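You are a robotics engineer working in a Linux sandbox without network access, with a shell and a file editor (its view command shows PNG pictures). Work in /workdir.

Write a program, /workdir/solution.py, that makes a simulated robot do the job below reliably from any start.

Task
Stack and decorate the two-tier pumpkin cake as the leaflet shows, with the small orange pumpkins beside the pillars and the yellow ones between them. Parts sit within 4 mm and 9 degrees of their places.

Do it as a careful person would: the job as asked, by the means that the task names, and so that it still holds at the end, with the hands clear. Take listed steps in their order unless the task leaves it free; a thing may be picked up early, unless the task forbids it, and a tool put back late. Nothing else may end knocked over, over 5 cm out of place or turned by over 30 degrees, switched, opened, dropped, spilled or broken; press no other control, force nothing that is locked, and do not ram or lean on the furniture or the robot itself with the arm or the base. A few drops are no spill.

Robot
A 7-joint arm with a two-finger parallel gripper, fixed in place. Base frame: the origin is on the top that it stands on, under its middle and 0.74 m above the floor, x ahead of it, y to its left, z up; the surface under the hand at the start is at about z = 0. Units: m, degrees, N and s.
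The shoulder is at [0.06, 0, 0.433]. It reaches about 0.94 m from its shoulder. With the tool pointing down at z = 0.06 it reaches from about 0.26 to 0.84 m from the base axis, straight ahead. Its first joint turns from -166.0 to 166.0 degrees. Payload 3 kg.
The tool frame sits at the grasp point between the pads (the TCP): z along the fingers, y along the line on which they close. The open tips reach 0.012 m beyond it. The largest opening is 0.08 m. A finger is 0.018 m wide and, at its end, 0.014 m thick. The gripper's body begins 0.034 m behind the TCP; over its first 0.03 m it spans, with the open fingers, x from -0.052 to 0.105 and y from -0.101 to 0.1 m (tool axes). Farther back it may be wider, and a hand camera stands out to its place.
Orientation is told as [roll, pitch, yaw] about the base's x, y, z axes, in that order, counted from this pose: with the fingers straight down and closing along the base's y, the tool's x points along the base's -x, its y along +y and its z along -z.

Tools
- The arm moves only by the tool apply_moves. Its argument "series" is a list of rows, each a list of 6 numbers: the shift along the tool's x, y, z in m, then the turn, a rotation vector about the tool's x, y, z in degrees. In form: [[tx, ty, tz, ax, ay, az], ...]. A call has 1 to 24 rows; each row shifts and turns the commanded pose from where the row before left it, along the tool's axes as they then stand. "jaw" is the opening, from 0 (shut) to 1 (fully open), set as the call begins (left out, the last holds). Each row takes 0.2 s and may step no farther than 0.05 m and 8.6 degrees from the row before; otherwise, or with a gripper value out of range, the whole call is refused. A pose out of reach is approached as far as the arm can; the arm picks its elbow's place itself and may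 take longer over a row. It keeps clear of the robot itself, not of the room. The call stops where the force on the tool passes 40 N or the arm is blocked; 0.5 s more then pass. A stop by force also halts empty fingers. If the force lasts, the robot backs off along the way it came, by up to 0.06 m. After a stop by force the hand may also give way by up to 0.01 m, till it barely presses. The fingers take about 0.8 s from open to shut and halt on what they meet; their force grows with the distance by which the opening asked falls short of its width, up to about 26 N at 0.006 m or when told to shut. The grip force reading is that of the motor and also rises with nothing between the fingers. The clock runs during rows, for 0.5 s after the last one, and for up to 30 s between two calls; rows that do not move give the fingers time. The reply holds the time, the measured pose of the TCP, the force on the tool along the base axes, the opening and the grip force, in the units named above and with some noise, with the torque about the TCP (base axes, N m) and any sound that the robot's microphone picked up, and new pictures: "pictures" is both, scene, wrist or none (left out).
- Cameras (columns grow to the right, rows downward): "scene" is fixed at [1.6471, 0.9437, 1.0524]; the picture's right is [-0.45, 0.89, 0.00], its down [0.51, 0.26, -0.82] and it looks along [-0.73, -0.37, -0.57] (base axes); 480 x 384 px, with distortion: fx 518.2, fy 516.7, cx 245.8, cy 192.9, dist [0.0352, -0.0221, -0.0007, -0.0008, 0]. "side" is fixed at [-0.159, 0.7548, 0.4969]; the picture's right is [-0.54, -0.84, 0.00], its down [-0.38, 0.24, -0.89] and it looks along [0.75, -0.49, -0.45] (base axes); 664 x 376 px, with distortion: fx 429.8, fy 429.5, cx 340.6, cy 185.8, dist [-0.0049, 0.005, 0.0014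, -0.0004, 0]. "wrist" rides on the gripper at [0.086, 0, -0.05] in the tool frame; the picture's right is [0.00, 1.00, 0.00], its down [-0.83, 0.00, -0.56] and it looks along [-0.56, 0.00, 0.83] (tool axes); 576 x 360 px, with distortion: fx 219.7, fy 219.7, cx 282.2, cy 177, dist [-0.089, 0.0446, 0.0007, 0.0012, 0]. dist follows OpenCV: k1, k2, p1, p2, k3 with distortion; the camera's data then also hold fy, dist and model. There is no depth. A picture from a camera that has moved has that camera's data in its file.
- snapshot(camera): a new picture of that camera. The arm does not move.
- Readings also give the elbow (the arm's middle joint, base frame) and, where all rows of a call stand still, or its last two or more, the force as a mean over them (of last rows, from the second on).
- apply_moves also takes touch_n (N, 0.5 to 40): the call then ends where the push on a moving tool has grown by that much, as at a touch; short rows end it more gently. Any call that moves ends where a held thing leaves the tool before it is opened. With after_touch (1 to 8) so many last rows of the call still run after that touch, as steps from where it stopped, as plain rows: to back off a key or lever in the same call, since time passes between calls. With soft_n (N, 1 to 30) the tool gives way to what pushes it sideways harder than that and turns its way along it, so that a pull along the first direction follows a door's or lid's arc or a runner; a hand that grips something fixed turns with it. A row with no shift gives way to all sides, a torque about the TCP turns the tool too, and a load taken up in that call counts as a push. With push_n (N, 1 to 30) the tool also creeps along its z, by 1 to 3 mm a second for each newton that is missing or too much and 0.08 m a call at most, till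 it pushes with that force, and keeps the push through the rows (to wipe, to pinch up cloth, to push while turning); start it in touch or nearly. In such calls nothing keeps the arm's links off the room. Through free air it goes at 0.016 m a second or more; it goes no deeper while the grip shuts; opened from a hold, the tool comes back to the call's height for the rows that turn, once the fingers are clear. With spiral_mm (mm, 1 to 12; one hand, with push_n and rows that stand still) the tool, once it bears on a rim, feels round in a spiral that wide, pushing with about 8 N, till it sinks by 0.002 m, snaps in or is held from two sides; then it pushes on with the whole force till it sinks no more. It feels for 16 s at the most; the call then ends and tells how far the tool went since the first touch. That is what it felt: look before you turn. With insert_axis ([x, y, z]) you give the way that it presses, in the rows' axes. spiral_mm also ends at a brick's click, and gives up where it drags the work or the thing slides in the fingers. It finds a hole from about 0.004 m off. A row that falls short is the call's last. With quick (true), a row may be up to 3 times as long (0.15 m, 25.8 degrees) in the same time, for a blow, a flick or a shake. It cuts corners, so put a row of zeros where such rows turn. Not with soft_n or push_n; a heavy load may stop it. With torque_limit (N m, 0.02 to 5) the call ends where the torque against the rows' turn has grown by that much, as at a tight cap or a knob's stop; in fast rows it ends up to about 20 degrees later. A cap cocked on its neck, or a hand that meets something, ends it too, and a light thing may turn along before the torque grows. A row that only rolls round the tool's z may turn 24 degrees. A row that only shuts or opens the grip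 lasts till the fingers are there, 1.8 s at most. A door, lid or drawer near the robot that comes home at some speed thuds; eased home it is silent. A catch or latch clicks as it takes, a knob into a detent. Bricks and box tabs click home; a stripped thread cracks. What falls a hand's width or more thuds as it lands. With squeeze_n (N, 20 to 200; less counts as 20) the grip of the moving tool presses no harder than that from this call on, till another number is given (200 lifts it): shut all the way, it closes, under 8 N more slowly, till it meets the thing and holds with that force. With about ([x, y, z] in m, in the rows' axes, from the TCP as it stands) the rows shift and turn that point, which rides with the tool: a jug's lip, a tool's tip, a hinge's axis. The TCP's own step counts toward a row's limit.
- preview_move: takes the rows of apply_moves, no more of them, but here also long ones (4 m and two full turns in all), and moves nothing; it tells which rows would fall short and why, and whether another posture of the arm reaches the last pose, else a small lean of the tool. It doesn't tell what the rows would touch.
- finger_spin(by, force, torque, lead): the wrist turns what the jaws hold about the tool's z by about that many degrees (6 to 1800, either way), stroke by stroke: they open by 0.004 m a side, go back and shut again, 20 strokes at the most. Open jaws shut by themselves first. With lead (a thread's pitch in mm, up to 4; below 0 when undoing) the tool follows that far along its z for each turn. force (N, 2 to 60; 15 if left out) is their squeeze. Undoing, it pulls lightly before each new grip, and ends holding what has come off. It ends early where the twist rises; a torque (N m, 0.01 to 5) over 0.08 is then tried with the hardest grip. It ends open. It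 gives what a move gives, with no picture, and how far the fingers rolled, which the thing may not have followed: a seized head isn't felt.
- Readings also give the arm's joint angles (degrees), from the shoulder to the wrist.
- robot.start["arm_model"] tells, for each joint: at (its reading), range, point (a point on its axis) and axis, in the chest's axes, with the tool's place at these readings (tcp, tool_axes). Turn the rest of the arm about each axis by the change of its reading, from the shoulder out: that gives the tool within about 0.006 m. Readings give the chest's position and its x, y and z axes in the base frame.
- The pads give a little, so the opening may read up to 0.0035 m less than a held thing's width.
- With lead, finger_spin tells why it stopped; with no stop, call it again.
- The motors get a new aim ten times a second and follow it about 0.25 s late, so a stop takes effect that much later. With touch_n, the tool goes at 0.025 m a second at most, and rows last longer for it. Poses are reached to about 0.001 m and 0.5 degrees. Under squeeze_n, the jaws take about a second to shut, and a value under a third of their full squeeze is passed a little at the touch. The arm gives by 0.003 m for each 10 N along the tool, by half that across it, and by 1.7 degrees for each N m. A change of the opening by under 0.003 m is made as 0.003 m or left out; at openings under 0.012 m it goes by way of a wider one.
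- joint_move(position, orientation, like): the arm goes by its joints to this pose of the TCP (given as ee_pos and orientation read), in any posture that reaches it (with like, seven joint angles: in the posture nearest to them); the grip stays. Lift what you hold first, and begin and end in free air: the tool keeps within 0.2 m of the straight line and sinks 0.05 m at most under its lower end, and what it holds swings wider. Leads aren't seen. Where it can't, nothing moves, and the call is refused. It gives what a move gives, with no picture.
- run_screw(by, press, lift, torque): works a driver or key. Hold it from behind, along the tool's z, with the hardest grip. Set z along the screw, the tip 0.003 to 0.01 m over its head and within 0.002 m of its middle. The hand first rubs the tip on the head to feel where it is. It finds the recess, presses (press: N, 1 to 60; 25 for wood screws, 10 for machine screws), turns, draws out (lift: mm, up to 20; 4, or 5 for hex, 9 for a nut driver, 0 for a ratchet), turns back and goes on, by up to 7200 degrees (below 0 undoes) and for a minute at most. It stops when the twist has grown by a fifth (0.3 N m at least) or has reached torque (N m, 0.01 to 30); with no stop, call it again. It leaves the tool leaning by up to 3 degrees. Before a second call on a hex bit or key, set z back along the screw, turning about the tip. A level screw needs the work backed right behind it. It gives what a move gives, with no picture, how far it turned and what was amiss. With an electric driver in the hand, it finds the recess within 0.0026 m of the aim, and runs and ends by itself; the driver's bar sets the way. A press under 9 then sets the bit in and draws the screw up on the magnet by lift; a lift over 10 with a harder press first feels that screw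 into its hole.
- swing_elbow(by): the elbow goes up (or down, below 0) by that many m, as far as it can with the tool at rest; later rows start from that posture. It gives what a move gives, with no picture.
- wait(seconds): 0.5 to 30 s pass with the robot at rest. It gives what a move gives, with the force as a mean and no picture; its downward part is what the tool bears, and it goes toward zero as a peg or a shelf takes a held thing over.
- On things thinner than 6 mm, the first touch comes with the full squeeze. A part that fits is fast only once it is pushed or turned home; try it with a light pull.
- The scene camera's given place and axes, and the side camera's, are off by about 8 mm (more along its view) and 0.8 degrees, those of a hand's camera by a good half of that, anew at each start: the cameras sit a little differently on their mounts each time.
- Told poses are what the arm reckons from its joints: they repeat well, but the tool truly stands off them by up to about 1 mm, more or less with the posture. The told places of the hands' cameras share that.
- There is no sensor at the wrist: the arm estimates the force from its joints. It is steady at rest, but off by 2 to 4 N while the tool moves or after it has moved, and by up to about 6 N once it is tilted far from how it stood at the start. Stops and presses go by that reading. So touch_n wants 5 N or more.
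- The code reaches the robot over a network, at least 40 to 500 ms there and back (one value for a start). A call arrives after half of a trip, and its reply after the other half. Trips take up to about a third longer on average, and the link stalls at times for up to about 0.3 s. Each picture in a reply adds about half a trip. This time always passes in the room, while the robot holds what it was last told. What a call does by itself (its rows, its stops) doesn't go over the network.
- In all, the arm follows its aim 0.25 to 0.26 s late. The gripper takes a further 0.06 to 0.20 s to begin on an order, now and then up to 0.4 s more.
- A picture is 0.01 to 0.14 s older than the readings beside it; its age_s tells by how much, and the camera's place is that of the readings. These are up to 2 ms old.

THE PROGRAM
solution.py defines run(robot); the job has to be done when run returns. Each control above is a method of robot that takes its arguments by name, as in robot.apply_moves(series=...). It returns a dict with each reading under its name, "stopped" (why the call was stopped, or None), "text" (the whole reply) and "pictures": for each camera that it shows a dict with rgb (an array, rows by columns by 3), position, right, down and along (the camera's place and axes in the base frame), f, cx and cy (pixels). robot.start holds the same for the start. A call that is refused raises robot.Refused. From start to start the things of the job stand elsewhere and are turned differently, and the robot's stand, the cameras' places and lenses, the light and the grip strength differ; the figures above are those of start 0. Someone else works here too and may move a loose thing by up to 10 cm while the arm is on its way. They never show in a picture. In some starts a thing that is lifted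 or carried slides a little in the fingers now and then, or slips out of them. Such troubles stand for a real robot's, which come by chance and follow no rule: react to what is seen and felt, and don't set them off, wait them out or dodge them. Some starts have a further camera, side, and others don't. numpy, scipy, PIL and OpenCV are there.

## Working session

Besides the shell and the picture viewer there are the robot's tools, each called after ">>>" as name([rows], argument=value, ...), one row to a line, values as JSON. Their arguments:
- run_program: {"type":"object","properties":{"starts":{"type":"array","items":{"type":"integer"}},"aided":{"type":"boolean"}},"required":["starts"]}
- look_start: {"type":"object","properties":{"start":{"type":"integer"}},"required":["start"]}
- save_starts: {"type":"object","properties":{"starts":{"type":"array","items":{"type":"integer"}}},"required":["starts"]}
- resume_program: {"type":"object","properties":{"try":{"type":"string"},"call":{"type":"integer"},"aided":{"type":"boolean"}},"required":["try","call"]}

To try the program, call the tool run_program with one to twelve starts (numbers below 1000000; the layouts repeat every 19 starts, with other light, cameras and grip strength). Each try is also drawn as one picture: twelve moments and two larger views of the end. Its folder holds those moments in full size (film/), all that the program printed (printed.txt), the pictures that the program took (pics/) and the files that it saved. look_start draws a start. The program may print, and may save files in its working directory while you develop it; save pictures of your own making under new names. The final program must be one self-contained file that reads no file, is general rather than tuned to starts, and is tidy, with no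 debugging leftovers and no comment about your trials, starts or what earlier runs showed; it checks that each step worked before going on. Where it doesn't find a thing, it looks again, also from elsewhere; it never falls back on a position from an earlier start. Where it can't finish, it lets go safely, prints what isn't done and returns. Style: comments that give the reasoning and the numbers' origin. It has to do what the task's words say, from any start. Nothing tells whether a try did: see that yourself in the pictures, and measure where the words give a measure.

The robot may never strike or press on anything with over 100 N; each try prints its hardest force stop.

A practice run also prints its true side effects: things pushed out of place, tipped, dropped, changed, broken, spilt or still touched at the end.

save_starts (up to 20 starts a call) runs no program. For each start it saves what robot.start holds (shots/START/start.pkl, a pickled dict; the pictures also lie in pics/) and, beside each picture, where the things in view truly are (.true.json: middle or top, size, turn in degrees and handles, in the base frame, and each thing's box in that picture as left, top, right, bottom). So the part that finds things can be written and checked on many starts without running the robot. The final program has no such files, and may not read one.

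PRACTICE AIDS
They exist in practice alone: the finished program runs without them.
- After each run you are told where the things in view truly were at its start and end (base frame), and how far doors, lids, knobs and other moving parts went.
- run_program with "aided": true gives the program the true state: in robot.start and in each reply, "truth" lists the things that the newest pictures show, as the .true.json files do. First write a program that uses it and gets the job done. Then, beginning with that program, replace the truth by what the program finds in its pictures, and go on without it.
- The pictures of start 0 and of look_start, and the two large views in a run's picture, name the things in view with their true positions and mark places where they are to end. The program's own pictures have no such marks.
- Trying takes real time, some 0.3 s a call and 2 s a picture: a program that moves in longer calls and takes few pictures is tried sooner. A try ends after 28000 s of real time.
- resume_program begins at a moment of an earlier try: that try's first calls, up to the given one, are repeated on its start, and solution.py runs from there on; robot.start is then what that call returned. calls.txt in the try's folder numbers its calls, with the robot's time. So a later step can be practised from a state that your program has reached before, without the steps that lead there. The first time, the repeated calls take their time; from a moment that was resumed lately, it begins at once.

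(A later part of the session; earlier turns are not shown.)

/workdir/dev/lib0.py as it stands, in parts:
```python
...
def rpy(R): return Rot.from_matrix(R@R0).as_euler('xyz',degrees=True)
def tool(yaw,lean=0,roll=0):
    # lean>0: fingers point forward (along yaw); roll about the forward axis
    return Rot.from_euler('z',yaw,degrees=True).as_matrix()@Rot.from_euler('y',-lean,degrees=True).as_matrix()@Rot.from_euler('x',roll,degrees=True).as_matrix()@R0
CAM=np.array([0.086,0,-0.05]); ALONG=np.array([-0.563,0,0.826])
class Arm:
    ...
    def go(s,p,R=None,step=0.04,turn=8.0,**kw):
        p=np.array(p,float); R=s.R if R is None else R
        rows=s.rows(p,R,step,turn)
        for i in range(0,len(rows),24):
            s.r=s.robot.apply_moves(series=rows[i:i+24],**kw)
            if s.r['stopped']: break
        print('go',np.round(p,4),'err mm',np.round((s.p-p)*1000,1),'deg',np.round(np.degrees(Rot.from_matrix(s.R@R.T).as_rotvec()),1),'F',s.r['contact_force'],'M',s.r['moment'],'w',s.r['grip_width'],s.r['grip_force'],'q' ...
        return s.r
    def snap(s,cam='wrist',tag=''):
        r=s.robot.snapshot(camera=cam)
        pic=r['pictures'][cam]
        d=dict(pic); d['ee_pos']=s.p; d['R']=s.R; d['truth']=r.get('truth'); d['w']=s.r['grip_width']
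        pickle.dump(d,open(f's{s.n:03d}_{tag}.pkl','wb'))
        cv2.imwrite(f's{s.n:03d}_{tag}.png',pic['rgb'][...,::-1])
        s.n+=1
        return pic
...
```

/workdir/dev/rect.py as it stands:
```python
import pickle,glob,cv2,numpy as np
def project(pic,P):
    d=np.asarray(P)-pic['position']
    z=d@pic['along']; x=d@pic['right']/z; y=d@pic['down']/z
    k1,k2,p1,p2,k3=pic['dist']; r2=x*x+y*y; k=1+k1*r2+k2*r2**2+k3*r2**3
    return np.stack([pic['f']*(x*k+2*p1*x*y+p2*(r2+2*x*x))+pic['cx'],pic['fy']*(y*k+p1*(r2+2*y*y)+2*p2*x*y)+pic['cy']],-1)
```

View /workdir/dev/a.png

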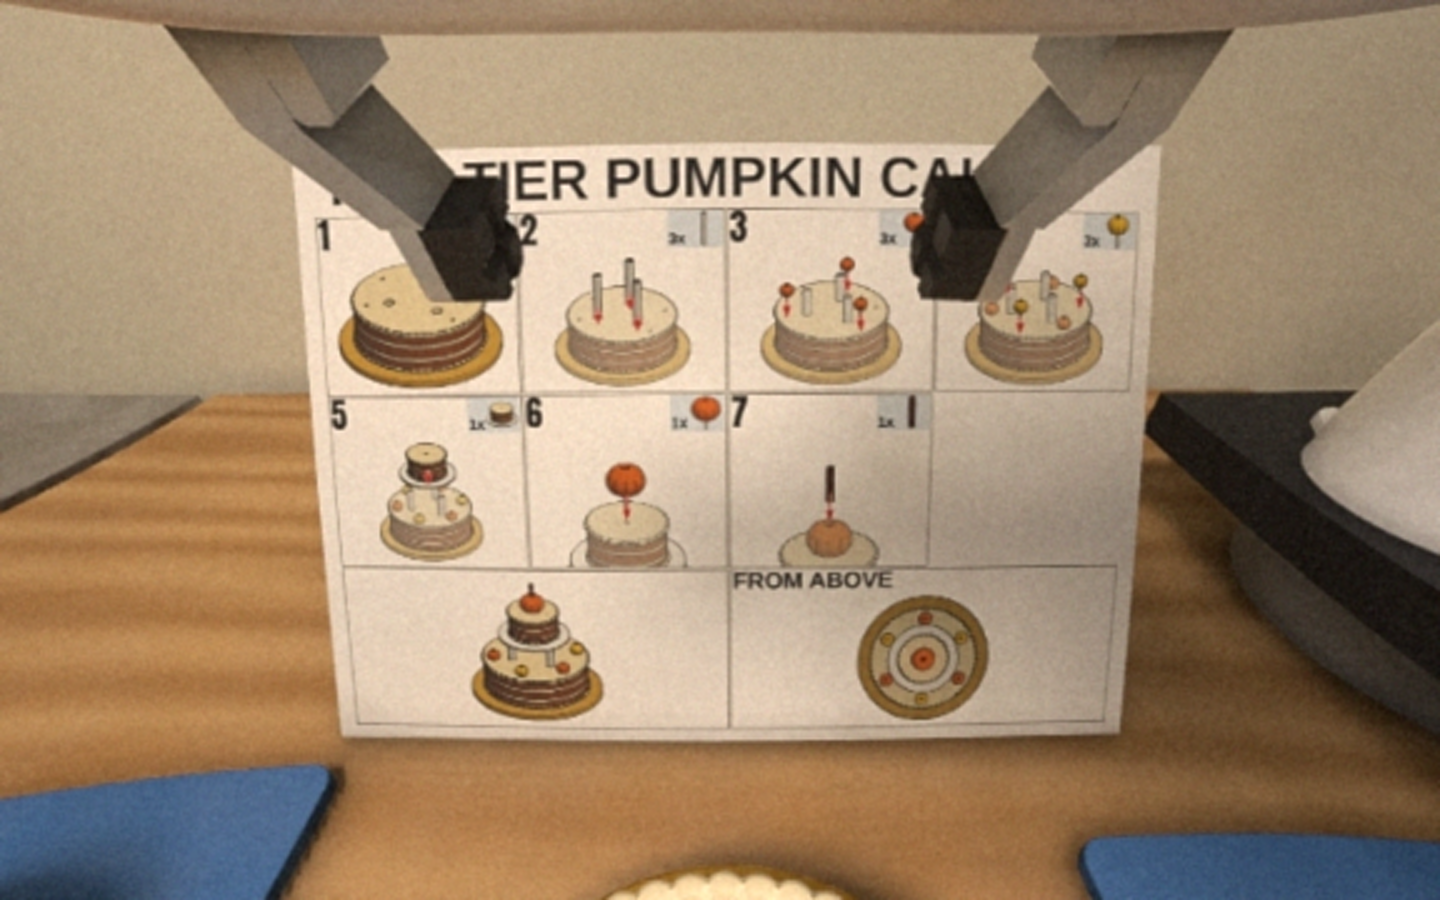

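View /workdir/dev/b.png

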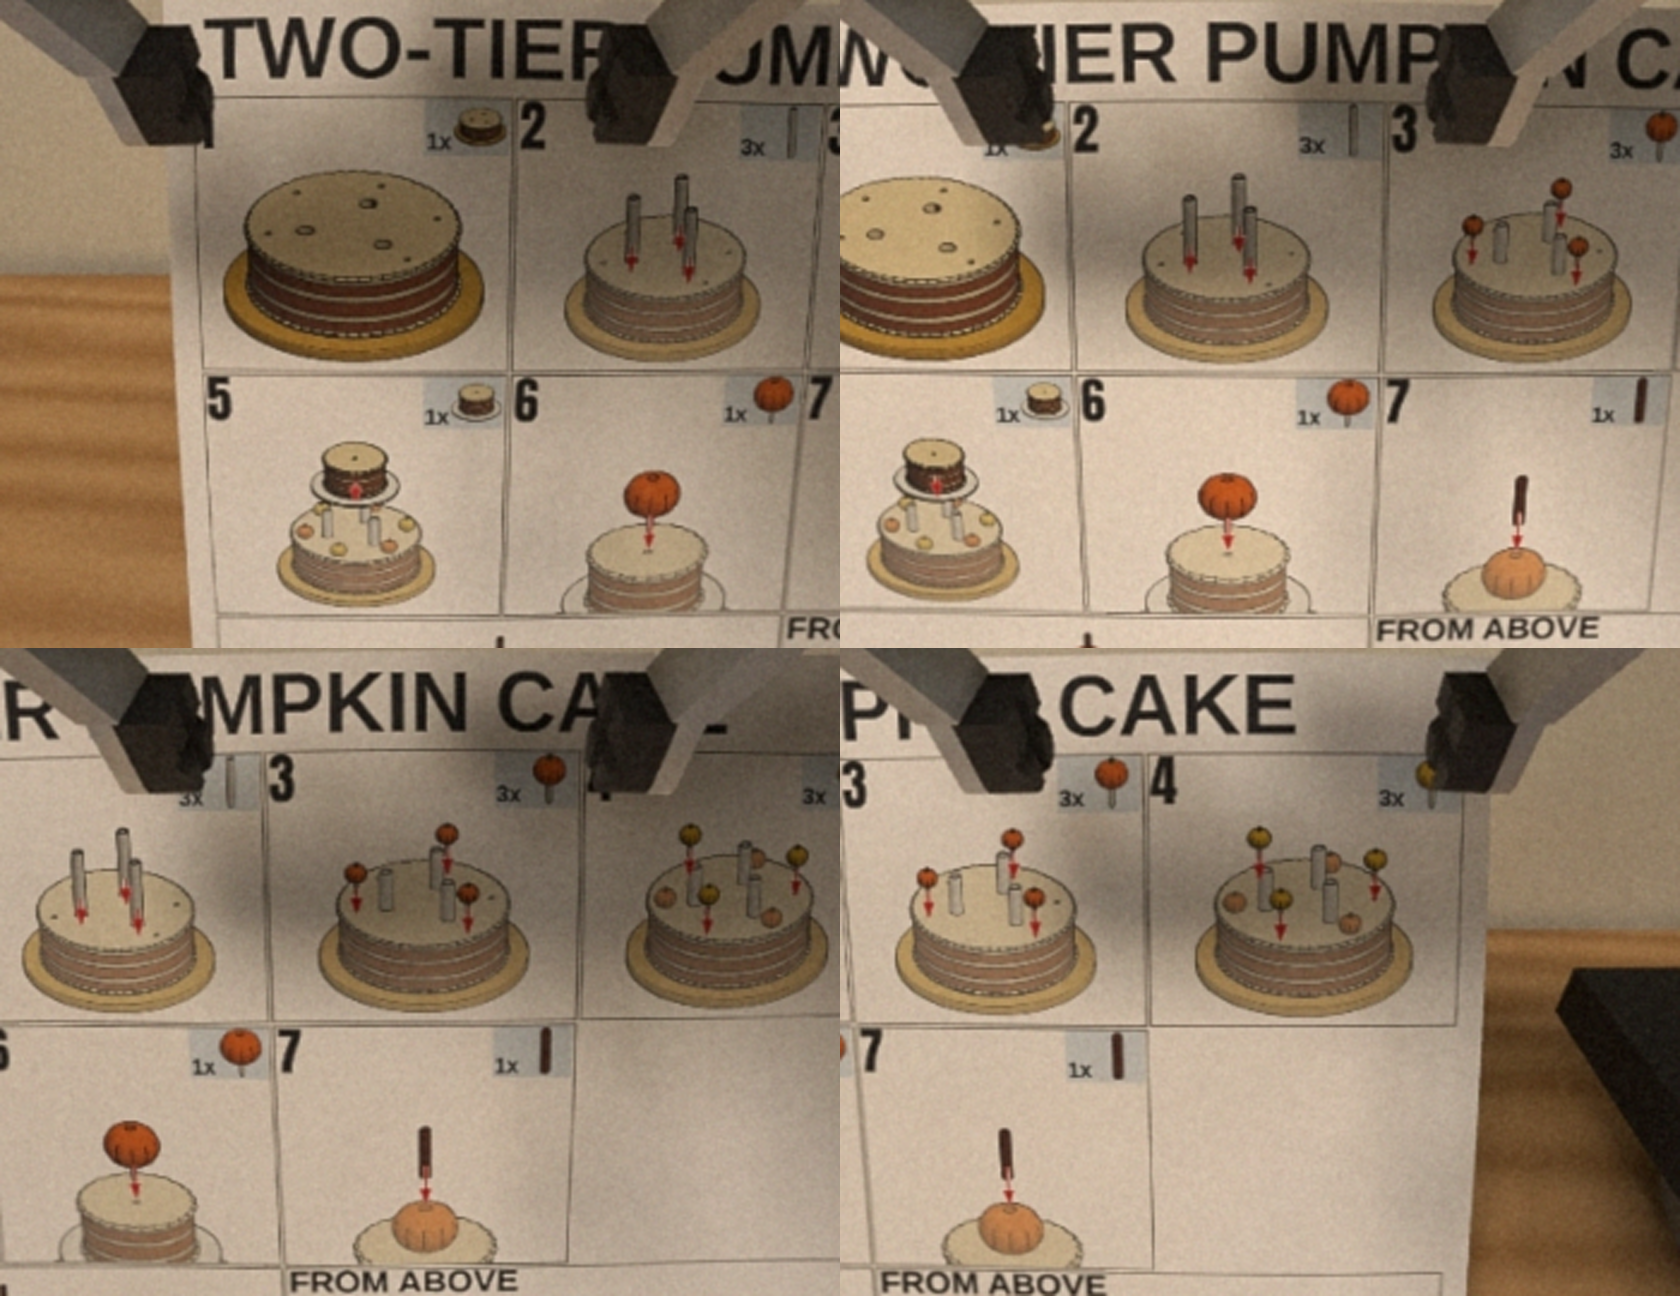

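View /workdir/dev/c.png

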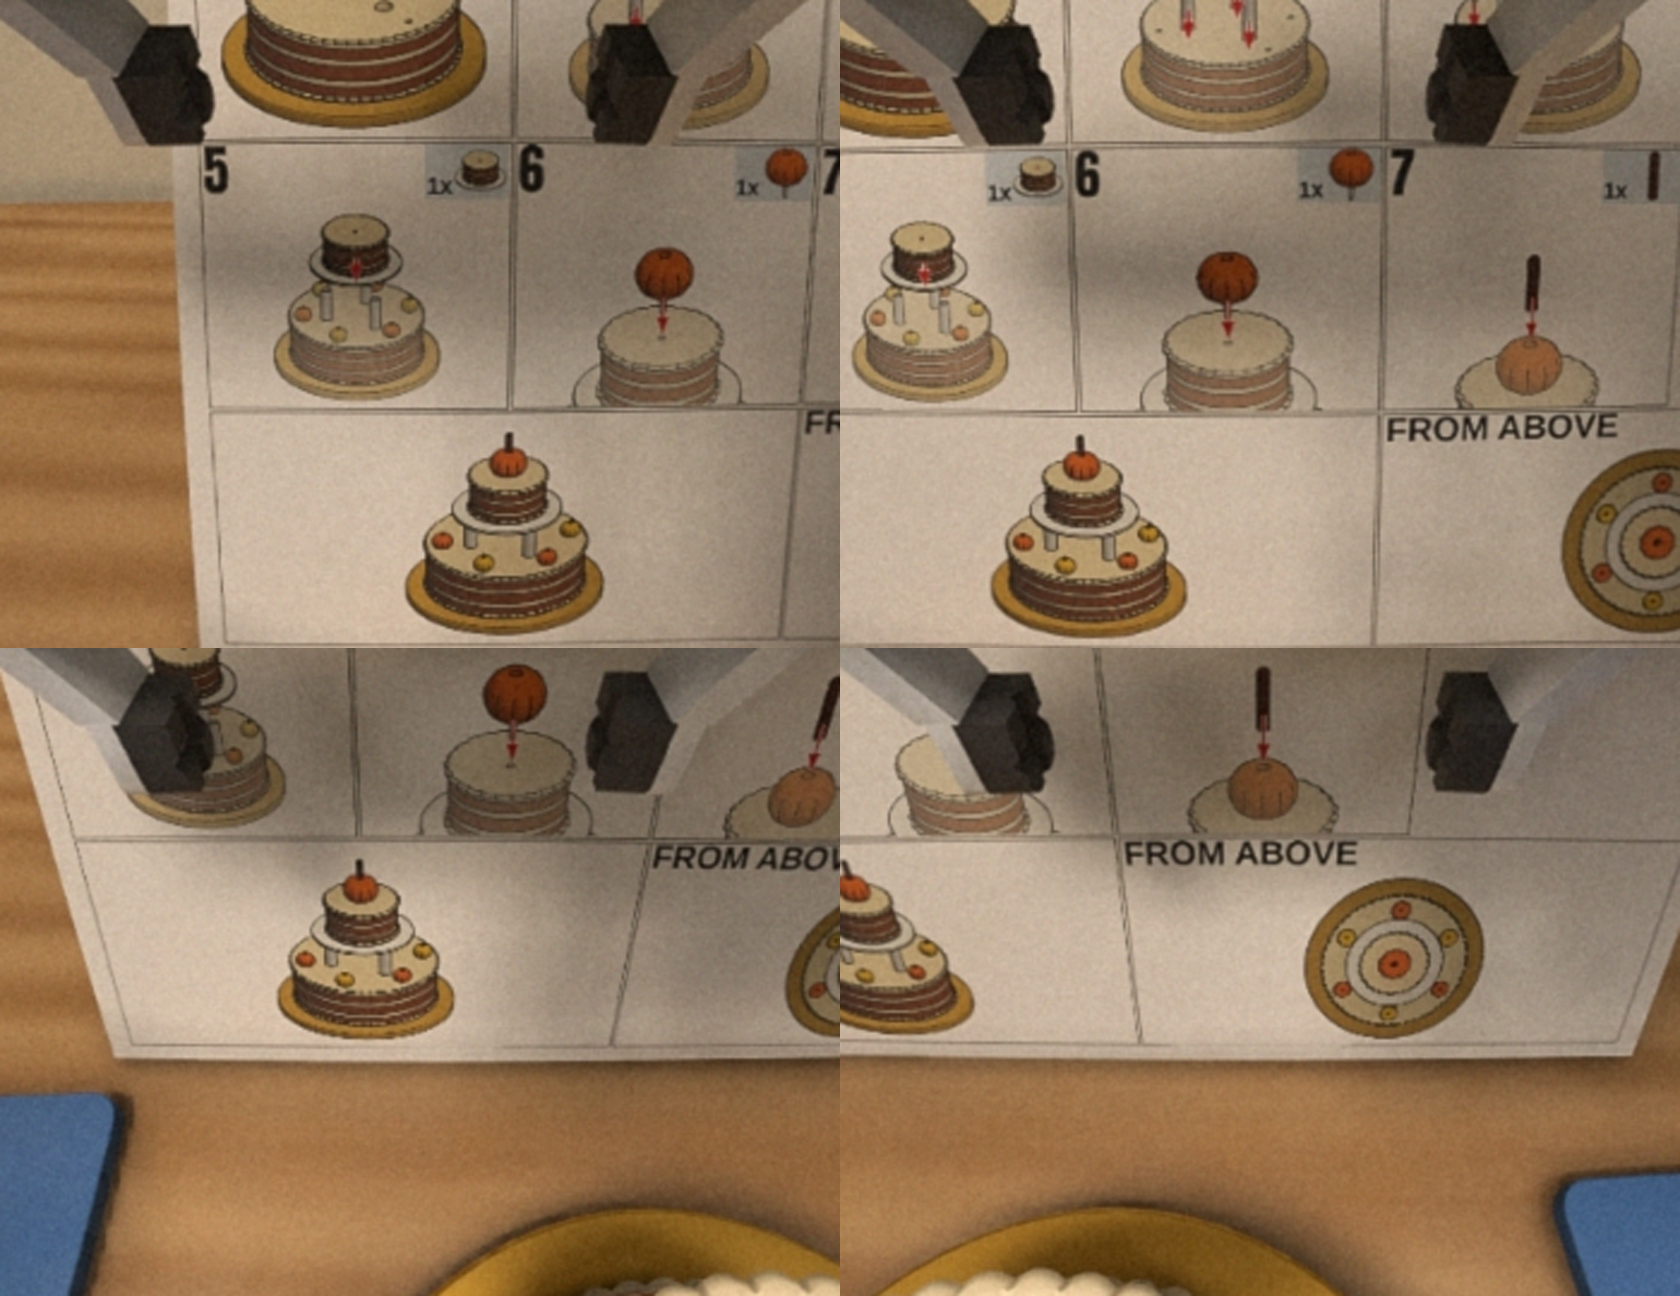

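```bash
cd /workdir; python3 -c "
import cv2,glob,numpy as np
fs=sorted(glob.glob('runs/003_start0/s0*.png'))
ims=[cv2.imread(f)[::-1,::-1] for f in fs]
c=[cv2.resize(i[40:330,120:470],None,fx=2.4,fy=2.4,interpolation=cv2.INTER_CUBIC) for i in ims]
cv2.imwrite('dev/b.png',np.vstack([np.hstack(c[11:13]),np.hstack(c[13:15])]))
i=cv2.imread('shots/1/pics/000_side.png'); a=cv2.resize(i[230:376,120:360],None,fx=4,fy=4,interpolation=cv2.INTER_CUBIC)
i=cv2.imread('shots/14/pics/000_side.png'); b=cv2.resize(i[230:376,330:570],None,fx=4,fy=4,interpolation=cv2.INTER_CUBIC)
cv2.imwrite('dev/c.png',np.hstack([a,b]))
"
```

```text
(no output)
```

View /workdir/dev/b.png

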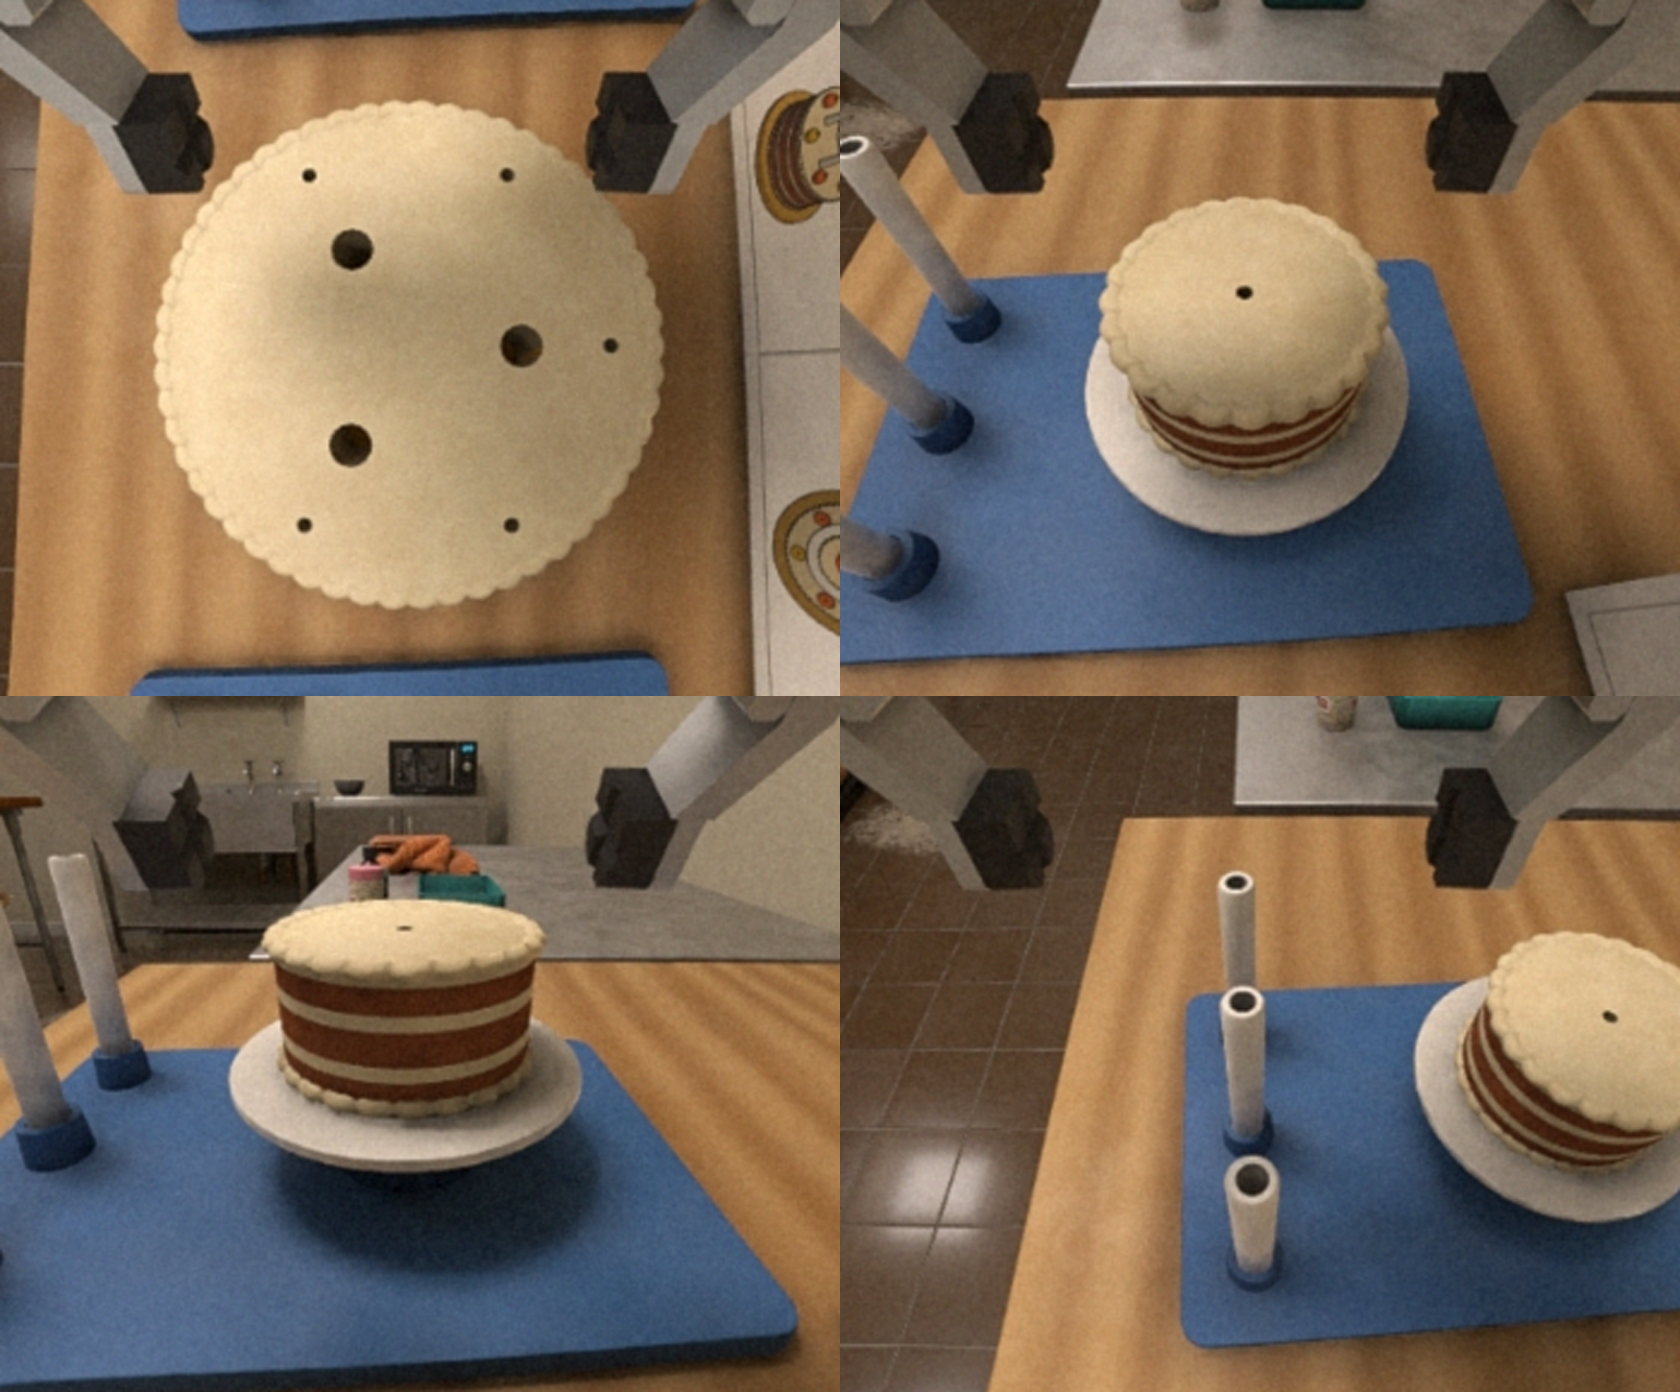

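View /workdir/dev/c.png

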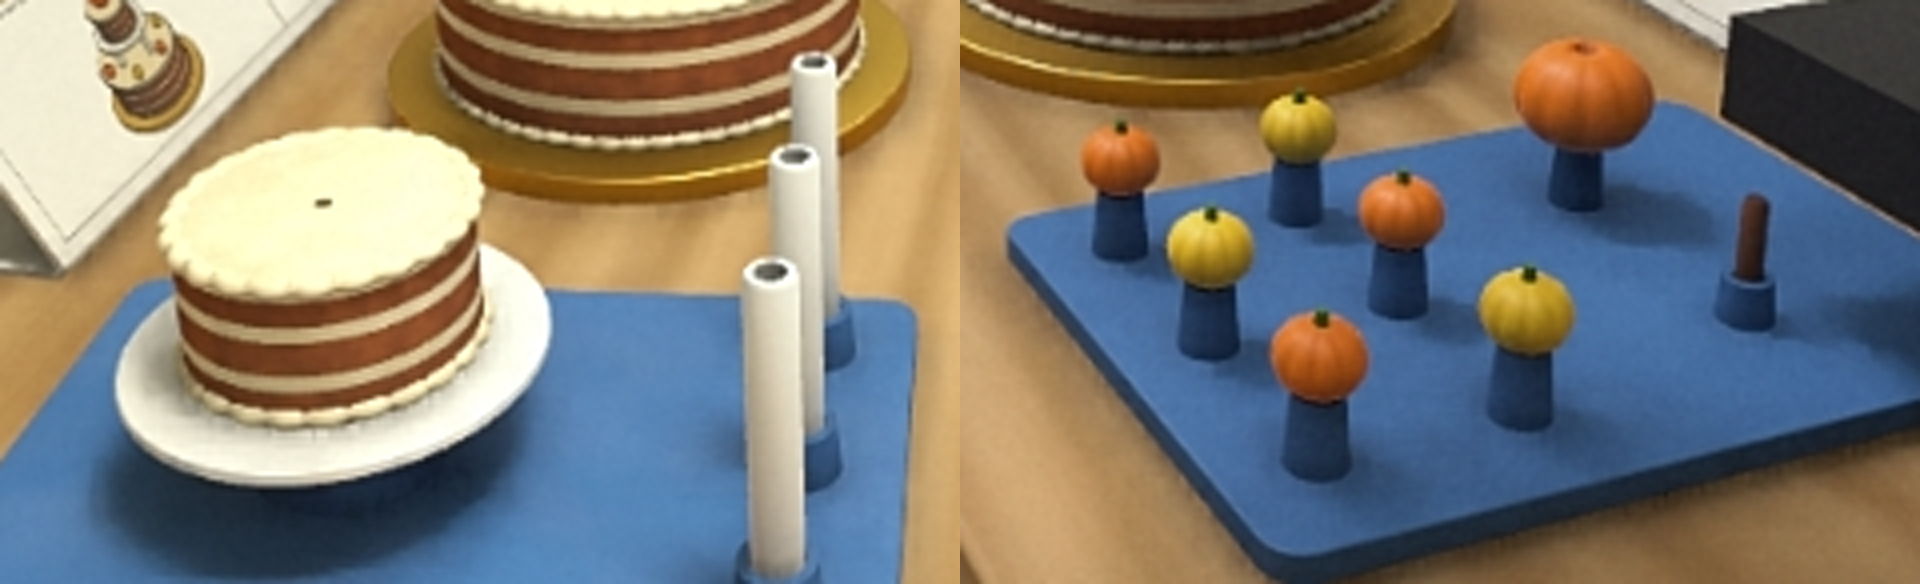

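```bash
cd /workdir; cat >> dev/rect.py <<'EOF'
def rays(pic,uv):
    uv=np.asarray(uv,float).reshape(-1,1,2)
    K=np.array([[pic['f'],0,pic['cx']],[0,pic['fy'],pic['cy']],[0,0,1]])
    n=cv2.undistortPointsIter(uv,K,np.array(pic['dist'],float),None,None,(3,30,1e-9)).reshape(-1,2)
    return n[:,:1]*pic['right']+n[:,1:]*pic['down']+pic['along']
def onz(pic,uv,z):
    d=rays(pic,uv); return pic['position']+d*((z-pic['position'][2])/d[:,2])[:,None]
def ortho(pic,x0,x1,y0,y1,z,res):
    X,Y=np.meshgrid(np.arange(x0,x1,res),np.arange(y1,y0,-res))
    uv=project(pic,np.stack([X,Y,X*0+z],-1)).astype(np.float32)
    return cv2.remap(pic['rgb'],uv[...,0],uv[...,1],cv2.INTER_CUBIC)[...,::-1].copy()
def start(s): return pickle.load(open(f'/workdir/shots/{s}/start.pkl','rb'))
EOF
cd dev; python3 -c "
from rect import *
ims=[]
for s,c in ((0,'scene'),(1,'side'),(4,'scene'),(5,'scene'),(7,'scene'),(9,'scene'),(12,'scene'),(13,'scene'),(14,'scene'),(15,'scene'),(17,'scene'),(18,'scene')):
    p=start(s)['pictures'][c]
    im=ortho(p,-0.3,0.4,-0.35,0.35,0.1,0.0016)
    im=(255*(im/255.)**0.6).astype(np.uint8)
    for v in np.arange(-0.3,0.4,0.1):
        k=int(round((v+0.3)/0.0016)); cv2.line(im,(k,0),(k,999),(0,255,0) if abs(v)<1e-6 else (0,120,0),1)
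        k=int(round((0.35-v)/0.0016)); cv2.line(im,(0,k),(999,k),(0,255,0) if abs(v)<1e-6 else (0,120,0),1)
    cv2.putText(im,str(s),(5,25),0,0.9,(0,0,255),2); ims.append(im)
cv2.imwrite('a.png',np.vstack([np.hstack(ims[i:i+4]) for i in (0,4,8)]))
p=pickle.load(open('../runs/003_start0/s011_cake.pkl','rb'))
g=p['rgb'][...,0].astype(float)
n,l,st,c=cv2.connectedComponentsWithStats((g<120).astype(np.uint8))
for i in range(1,n):
    if 10<st[i,4]<400:
        P=onz(p,c[i],0.078)[0]; print(st[i],np.round(P,4),2*np.sqrt(st[i,4]/np.pi)*0.2/219.7)
"
```

```text
[570  39   6   5  19] [0.3466 0.5051 0.078 ] 0.004477460864238448
[90 50  8  3 12] [0.3488 0.0822 0.078 ] 0.003558325075305744
[99 52  8  5 11] [0.3514 0.0893 0.078 ] 0.0034068368853068325
[214  65  21  29 199] [0.3762 0.201  0.078 ] 0.014490438775759392
[108  66   8   8  31] [0.3654 0.0966 0.078 ] 0.005719207386722093
[248  67   7   7  20] [0.3672 0.2263 0.078 ] 0.0045937779190171335
[ 84  70  31  27 121] [0.3778 0.0844 0.078 ] 0.011299199670505817
[94 78 14 12 36] [0.3793 0.0853 0.078 ] 0.0061631998202759004
[ 35  87  16  17 119] [0.3892 0.0334 0.078 ] 0.011205428757394062
[240  98   6   6  32] [0.3953 0.2188 0.078 ] 0.005810720515633067
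[326  98   6   6  25] [0.3955 0.2964 0.078 ] 0.0051359998502299165
[ 38 106  15  19 151] [0.4071 0.0337 0.078 ] 0.012622444555149877
[ 18 118   8  13  27] [0.4165 0.0138 0.078 ] 0.005337487612958615
[ 40 126  14   8  60] [0.4195 0.0343 0.078 ] 0.007956656754425702
[301 126  18  17 238] [0.4254 0.2791 0.078 ] 0.01584686932091218
[138 134   2  34  34] [0.4396 0.1203 0.078 ] 0.005989553611724663
[ 41 138  15  19 166] [0.4355 0.034  0.078 ] 0.013234545826161542
[ 22 146  16   4  27] [0.4366 0.0181 0.078 ] 0.005337487612958615
[570 157   6   5  20] [0.447  0.5207 0.078 ] 0.0045937779190171335
[ 43 158  14  16 129] [0.4537 0.0331 0.078 ] 0.011666748965399851
[230 167  18  18 252] [0.4628 0.2145 0.078 ] 0.016306294004848013
[119 170  21   4  26] [0.4601 0.1113 0.078 ] 0.005237712691626393
[198 173   7   6  34] [0.4629 0.1798 0.078 ] 0.005989553611724663
[139 181   2  17  18] [0.4754 0.1202 0.078 ] 0.004358040386724799
[562 191   6   4  13] [0.4784 0.517  0.078 ] 0.003703622162155867
[301 207  17  17 226] [0.4999 0.2793 0.078 ] 0.015442201589557043
[  6 209  38  11  89] [0.4988 0.0097 0.078 ] 0.009690585136262916
[123 227  19  53 161] [0.5339 0.1124 0.078 ] 0.013033706469475886
[ 97 243  21  37 132] [0.5438 0.0836 0.078 ] 0.011801629156902275
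[242 244   5   6  25] [0.5299 0.2188 0.078 ] 0.0051359998502299165
[324 244   6   5  21] [0.5297 0.2966 0.078 ] 0.00470722161659209
[ 75 252  28  30 370] [0.5507 0.0687 0.078 ] 0.01975858593197179
[ 61 265  23  13  99] [0.5575 0.0499 0.078 ] 0.010220510655920495
[548 298   4   4  11] [0.5817 0.5108 0.078 ] 0.0034068368853068325
[  0 324  34  30 216] [0.6183 0.005  0.078 ] 0.015096694742488944
[ 14 330  11  11  19] [0.6165 0.0014 0.078 ] 0.004477460864238448
[  0 336  12  21 105] [ 0.6255 -0.0089  0.078 ] 0.010525667519856364
[  8 336   7  20  35] [ 0.6263 -0.0039  0.078 ] 0.006076996975989573
[ 16 342   4  13  21] [6.301e-01 2.000e-04 7.800e-02] 0.00470722161659209
[ 31 353  71   7 231] [0.6435 0.0448 0.078 ] 0.015612087907286146
```

View /workdir/dev/a.png

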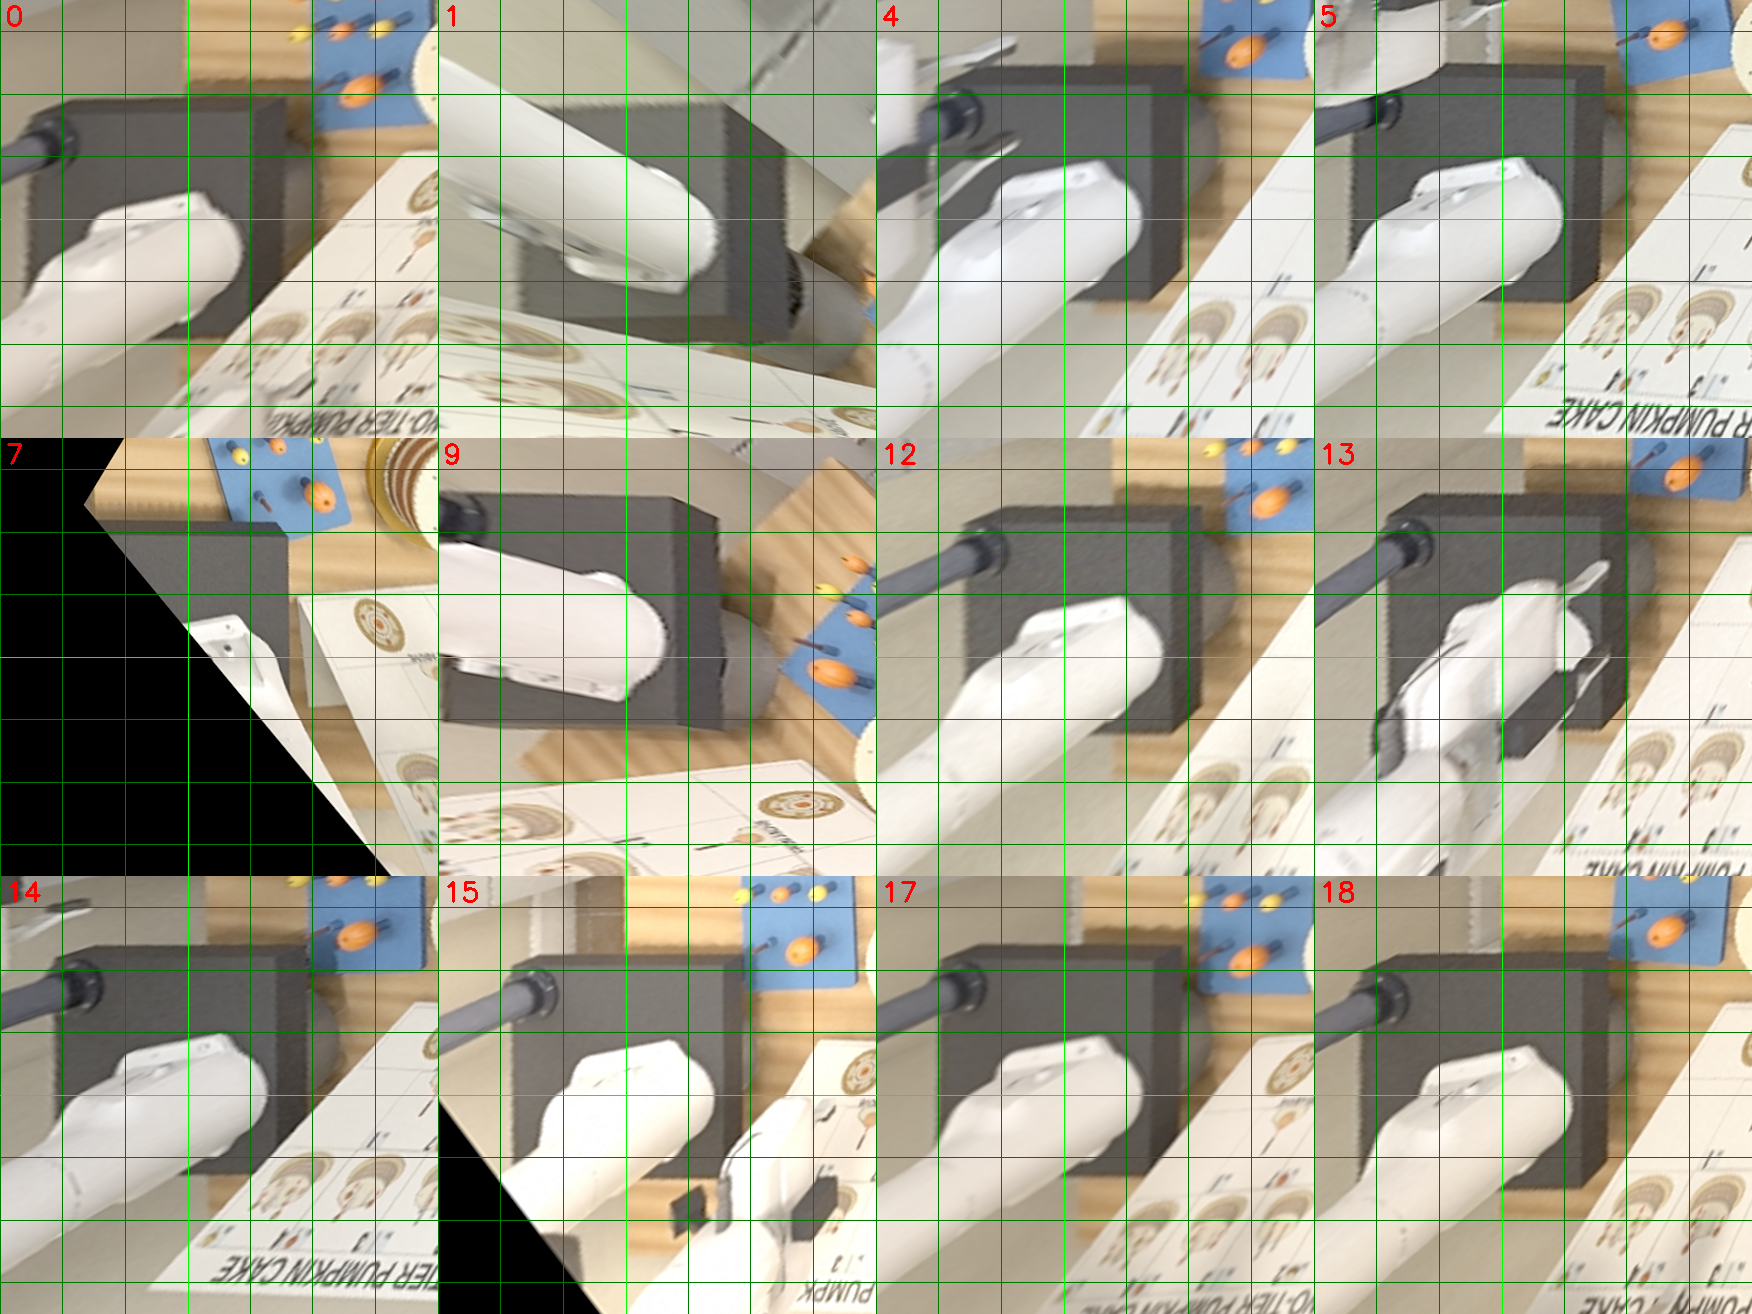

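```bash
cd /workdir; pip list 2>/dev/null | head -40; cat >> dev/lib0.py <<'EOF'
class Kin:
    def __init__(s,start):
        m=start['arm_model']; C=np.array(start['chest axes']).T; o=np.array(start['chest position'])
        s.q0=np.array(m['at']); s.lo,s.hi=np.array(m['range']).T
        s.pt=np.array(m['point'])@C.T+o; s.ax=np.array(m['axis'])@C.T; s.ax/=np.linalg.norm(s.ax,axis=1)[:,None]
        s.tcp=C@m['tcp']+o; s.Rt=Rot.from_matrix(C@np.array(m['tool_axes']).T).as_matrix()
    def fk(s,q):
        Rs=Rot.from_rotvec(s.ax*np.radians(q-s.q0)[:,None]).as_matrix()
        R=np.eye(3); t=np.zeros(3); P=np.empty((7,3)); A=np.empty((7,3))
        for i in range(7):
            P[i]=R@s.pt[i]+t; A[i]=R@s.ax[i]
            R=R@Rs[i]; t=P[i]-R@s.pt[i]
        return R@s.tcp+t,R@s.Rt,P,A
    def ik(s,p,R,q,w=np.array([.3,.3,2,.3,1,.3,.1]),pref=None):
        q=np.array(q,float); pref=q.copy() if pref is None else pref
        for it in range(80):
            pp,RR,P,A=s.fk(q)
            e=np.r_[p-pp,0.3*Rot.from_matrix(R@RR.T).as_rotvec()]
            J=np.vstack([np.cross(A,pp-P).T,0.3*A.T])
            Ji=J.T@np.linalg.inv(J@J.T+1e-4*np.eye(6))
            g=w*np.radians(pref-q)*0.2+ (np.exp((s.lo-q)/8)-np.exp((q-s.hi)/8))*0.5
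            dq=Ji@e+(g-Ji@(J@g))*(it<60)
            dq*=min(1,0.3/np.abs(dq).max())
            q=np.clip(q+np.degrees(dq),s.lo+1,s.hi-1)
        return q if np.linalg.norm(e)<1e-3 else None
def seed(p,R):
    az=np.degrees(np.arctan2(p[1],p[0]-0.06)); f=R[:,1]; yaw=np.degrees(np.arctan2(-f[0],f[1]))
    q7=(az-yaw+225)%360-225
    return np.array([az,15,0,125,0,45,q7])
def jm(a,p,R,like=None):
    p=np.array(p,float)
    q=a.kin.ik(p,R,seed(p,R) if like is None else like)
    if q is None: print('NO IK',p,rpy(R)); return False
    try: a.r=a.robot.joint_move(position=[float(x) for x in p],orientation=[float(x) for x in rpy(R)],like=[float(x) for x in q])
    except a.robot.Refused as e: print('refused',e); return False
    print('jm',np.round(p,4),'err',np.round((a.p-p)*1e3,1),'deg',np.round(np.degrees(Rot.from_matrix(a.R@R.T).as_rotvec()),1),'like',np.round(q),'q',a.r['joint angles'],'fk err',np.round((a.kin.fk(np.array(a.r['joint angles']))[0]-a.p)*1e3,1),'F',a.r['contact_force'],'t',a.r['clock'],a.r['stopped'])
    return True
def campose(target,R,d): return np.array(target)-R@ALONG*d-R@CAM
EOF
cd dev; python3 -c "
from lib0 import *; from rect import *
k=Kin(start(17))
np.set_printoptions(suppress=True,precision=3)
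print(k.fk(np.zeros(7))[2],k.fk(np.zeros(7))[3],k.fk(np.zeros(7))[:2])
for p,R in (([0.72,0.13,0.075],tool(37,45)),([0.72,0.13,0.075],tool(37,55)),([0.75,0.08,0.075],tool(60,50)),([0.25,0.28,0.22],tool(210,0)),([0.22,0.25,0.16],tool(220,-20)),([0.833,0.36,0.112],tool(25,20)),([0.833,0.40,0.112],tool(25,30))):
    p=np.array(p); print(k.ik(p,R,seed(p,R)))
"
cd ..; cat dev/lib0.py > solution.py; cat >> solution.py <<'EOF'
def run(robot):
    a=Arm(robot); a.kin=Kin(robot.start)
    T=np.array([0.81,0.198,0.05])
    jm(a,[0.45,0.25,0.36],tool(30)); print(a.r['text'])
    for yaw in (0,60,120): 
        jm(a,campose([0.465,0.205,0.078],tool(yaw,-10),0.2),tool(yaw,-10)); a.snap(tag='cake')
    jm(a,[0.3,0.3,0.3],tool(180)); a.snap(tag='deco')
    jm(a,[0.23,0.27,0.22],tool(215)); a.snap(tag='deco')
    a.go([0.22,0.27,0.15],tool(200)); a.snap(tag='deco')
    a.go([0.22,0.33,0.15],tool(245)); a.snap(tag='deco')
    a.go([0.24,0.33,0.13],tool(225,25)); a.snap(tag='deco'); a.snap('side'); a.snap('scene')
    a.go([0.3,0.33,0.3],tool(200))
    jm(a,[0.7,0.12,0.3],tool(55,30))
    a.go([0.745,0.105,0.16],tool(55,45))
    a.go([0.745,0.105,0.07],tool(55,45)); a.snap(tag='under'); a.snap('side'); a.snap('scene')
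    a.go([0.755,0.12,0.065],tool(55,45)); a.snap(tag='under')
    a.go([0.79,0.095,0.065],tool(78,45)); a.snap(tag='under')
    a.go([0.79,0.095,0.2],tool(78,45))
EOF
```

```text
[[ 0.06   0.     0.433]
 [ 0.06   0.     0.433]
 [ 0.06   0.     0.749]
 [ 0.142  0.     0.749]
 [ 0.06  -0.     1.133]
 [ 0.06  -0.     1.133]
 [-0.028  0.     1.24 ]] [[ 0.  0.  1.]
 [ 0.  1.  0.]
 [ 0. -0.  1.]
 [-0.  1.  0.]
 [ 0. -0.  1.]
 [-0.  1. -0.]
 [-0. -0.  1.]] (array([-0.028,  0.   ,  1.34 ]), array([[ 1., -0., -0.],
       [ 0.,  1., -0.],
       [ 0.,  0.,  1.]]))
[-22.519  65.418  27.358 108.131 -27.768 -22.347 -25.352]
[-28.505  73.369  32.114 106.193 -34.521 -30.488 -28.611]
[ -38.074   71.064   46.242   97.846   31.757   12.13  -113.385]
[  55.829   -7.964   -0.028  167.331   -0.007   20.635 -154.192]
None
[24.962 82.585  0.001 36.64   0.009 40.777 -0.049]
[27.819 83.795 -0.935 38.858 -1.212 27.39   3.885]
```

```bash
cd /workdir; cat dev/lib0.py > solution.py; cat >> solution.py <<'EOF'
def run(robot):
    a=Arm(robot); a.kin=Kin(robot.start)
    jm(a,[0.45,0.25,0.36],tool(30)); print(a.r['text'])
    for yaw in (0,60,120): 
        jm(a,campose([0.465,0.205,0.078],tool(yaw,-10),0.2),tool(yaw,-10)); a.snap(tag='cake')
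    jm(a,[0.3,0.3,0.3],tool(180)); a.snap(tag='deco')
    jm(a,[0.25,0.29,0.2],tool(215)); a.snap(tag='deco')
    a.go([0.23,0.29,0.15],tool(200)); a.snap(tag='deco')
    a.go([0.22,0.33,0.15],tool(245)); a.snap(tag='deco')
    a.go([0.24,0.33,0.13],tool(225,25)); a.snap(tag='deco'); a.snap('side'); a.snap('scene')
    a.go([0.3,0.33,0.3],tool(200))
    jm(a,[0.7,0.16,0.3],tool(20,30))
    a.go([0.725,0.165,0.16],tool(20,45))
    a.go([0.725,0.165,0.07],tool(20,45)); a.snap(tag='under'); a.snap('side'); a.snap('scene')
    a.go([0.735,0.17,0.066],tool(20,45)); a.snap(tag='under')
    a.go([0.75,0.14,0.066],tool(45,45)); a.snap(tag='under')
    a.go([0.74,0.13,0.2],tool(45,45))
EOF
```

```text
(no output)
```

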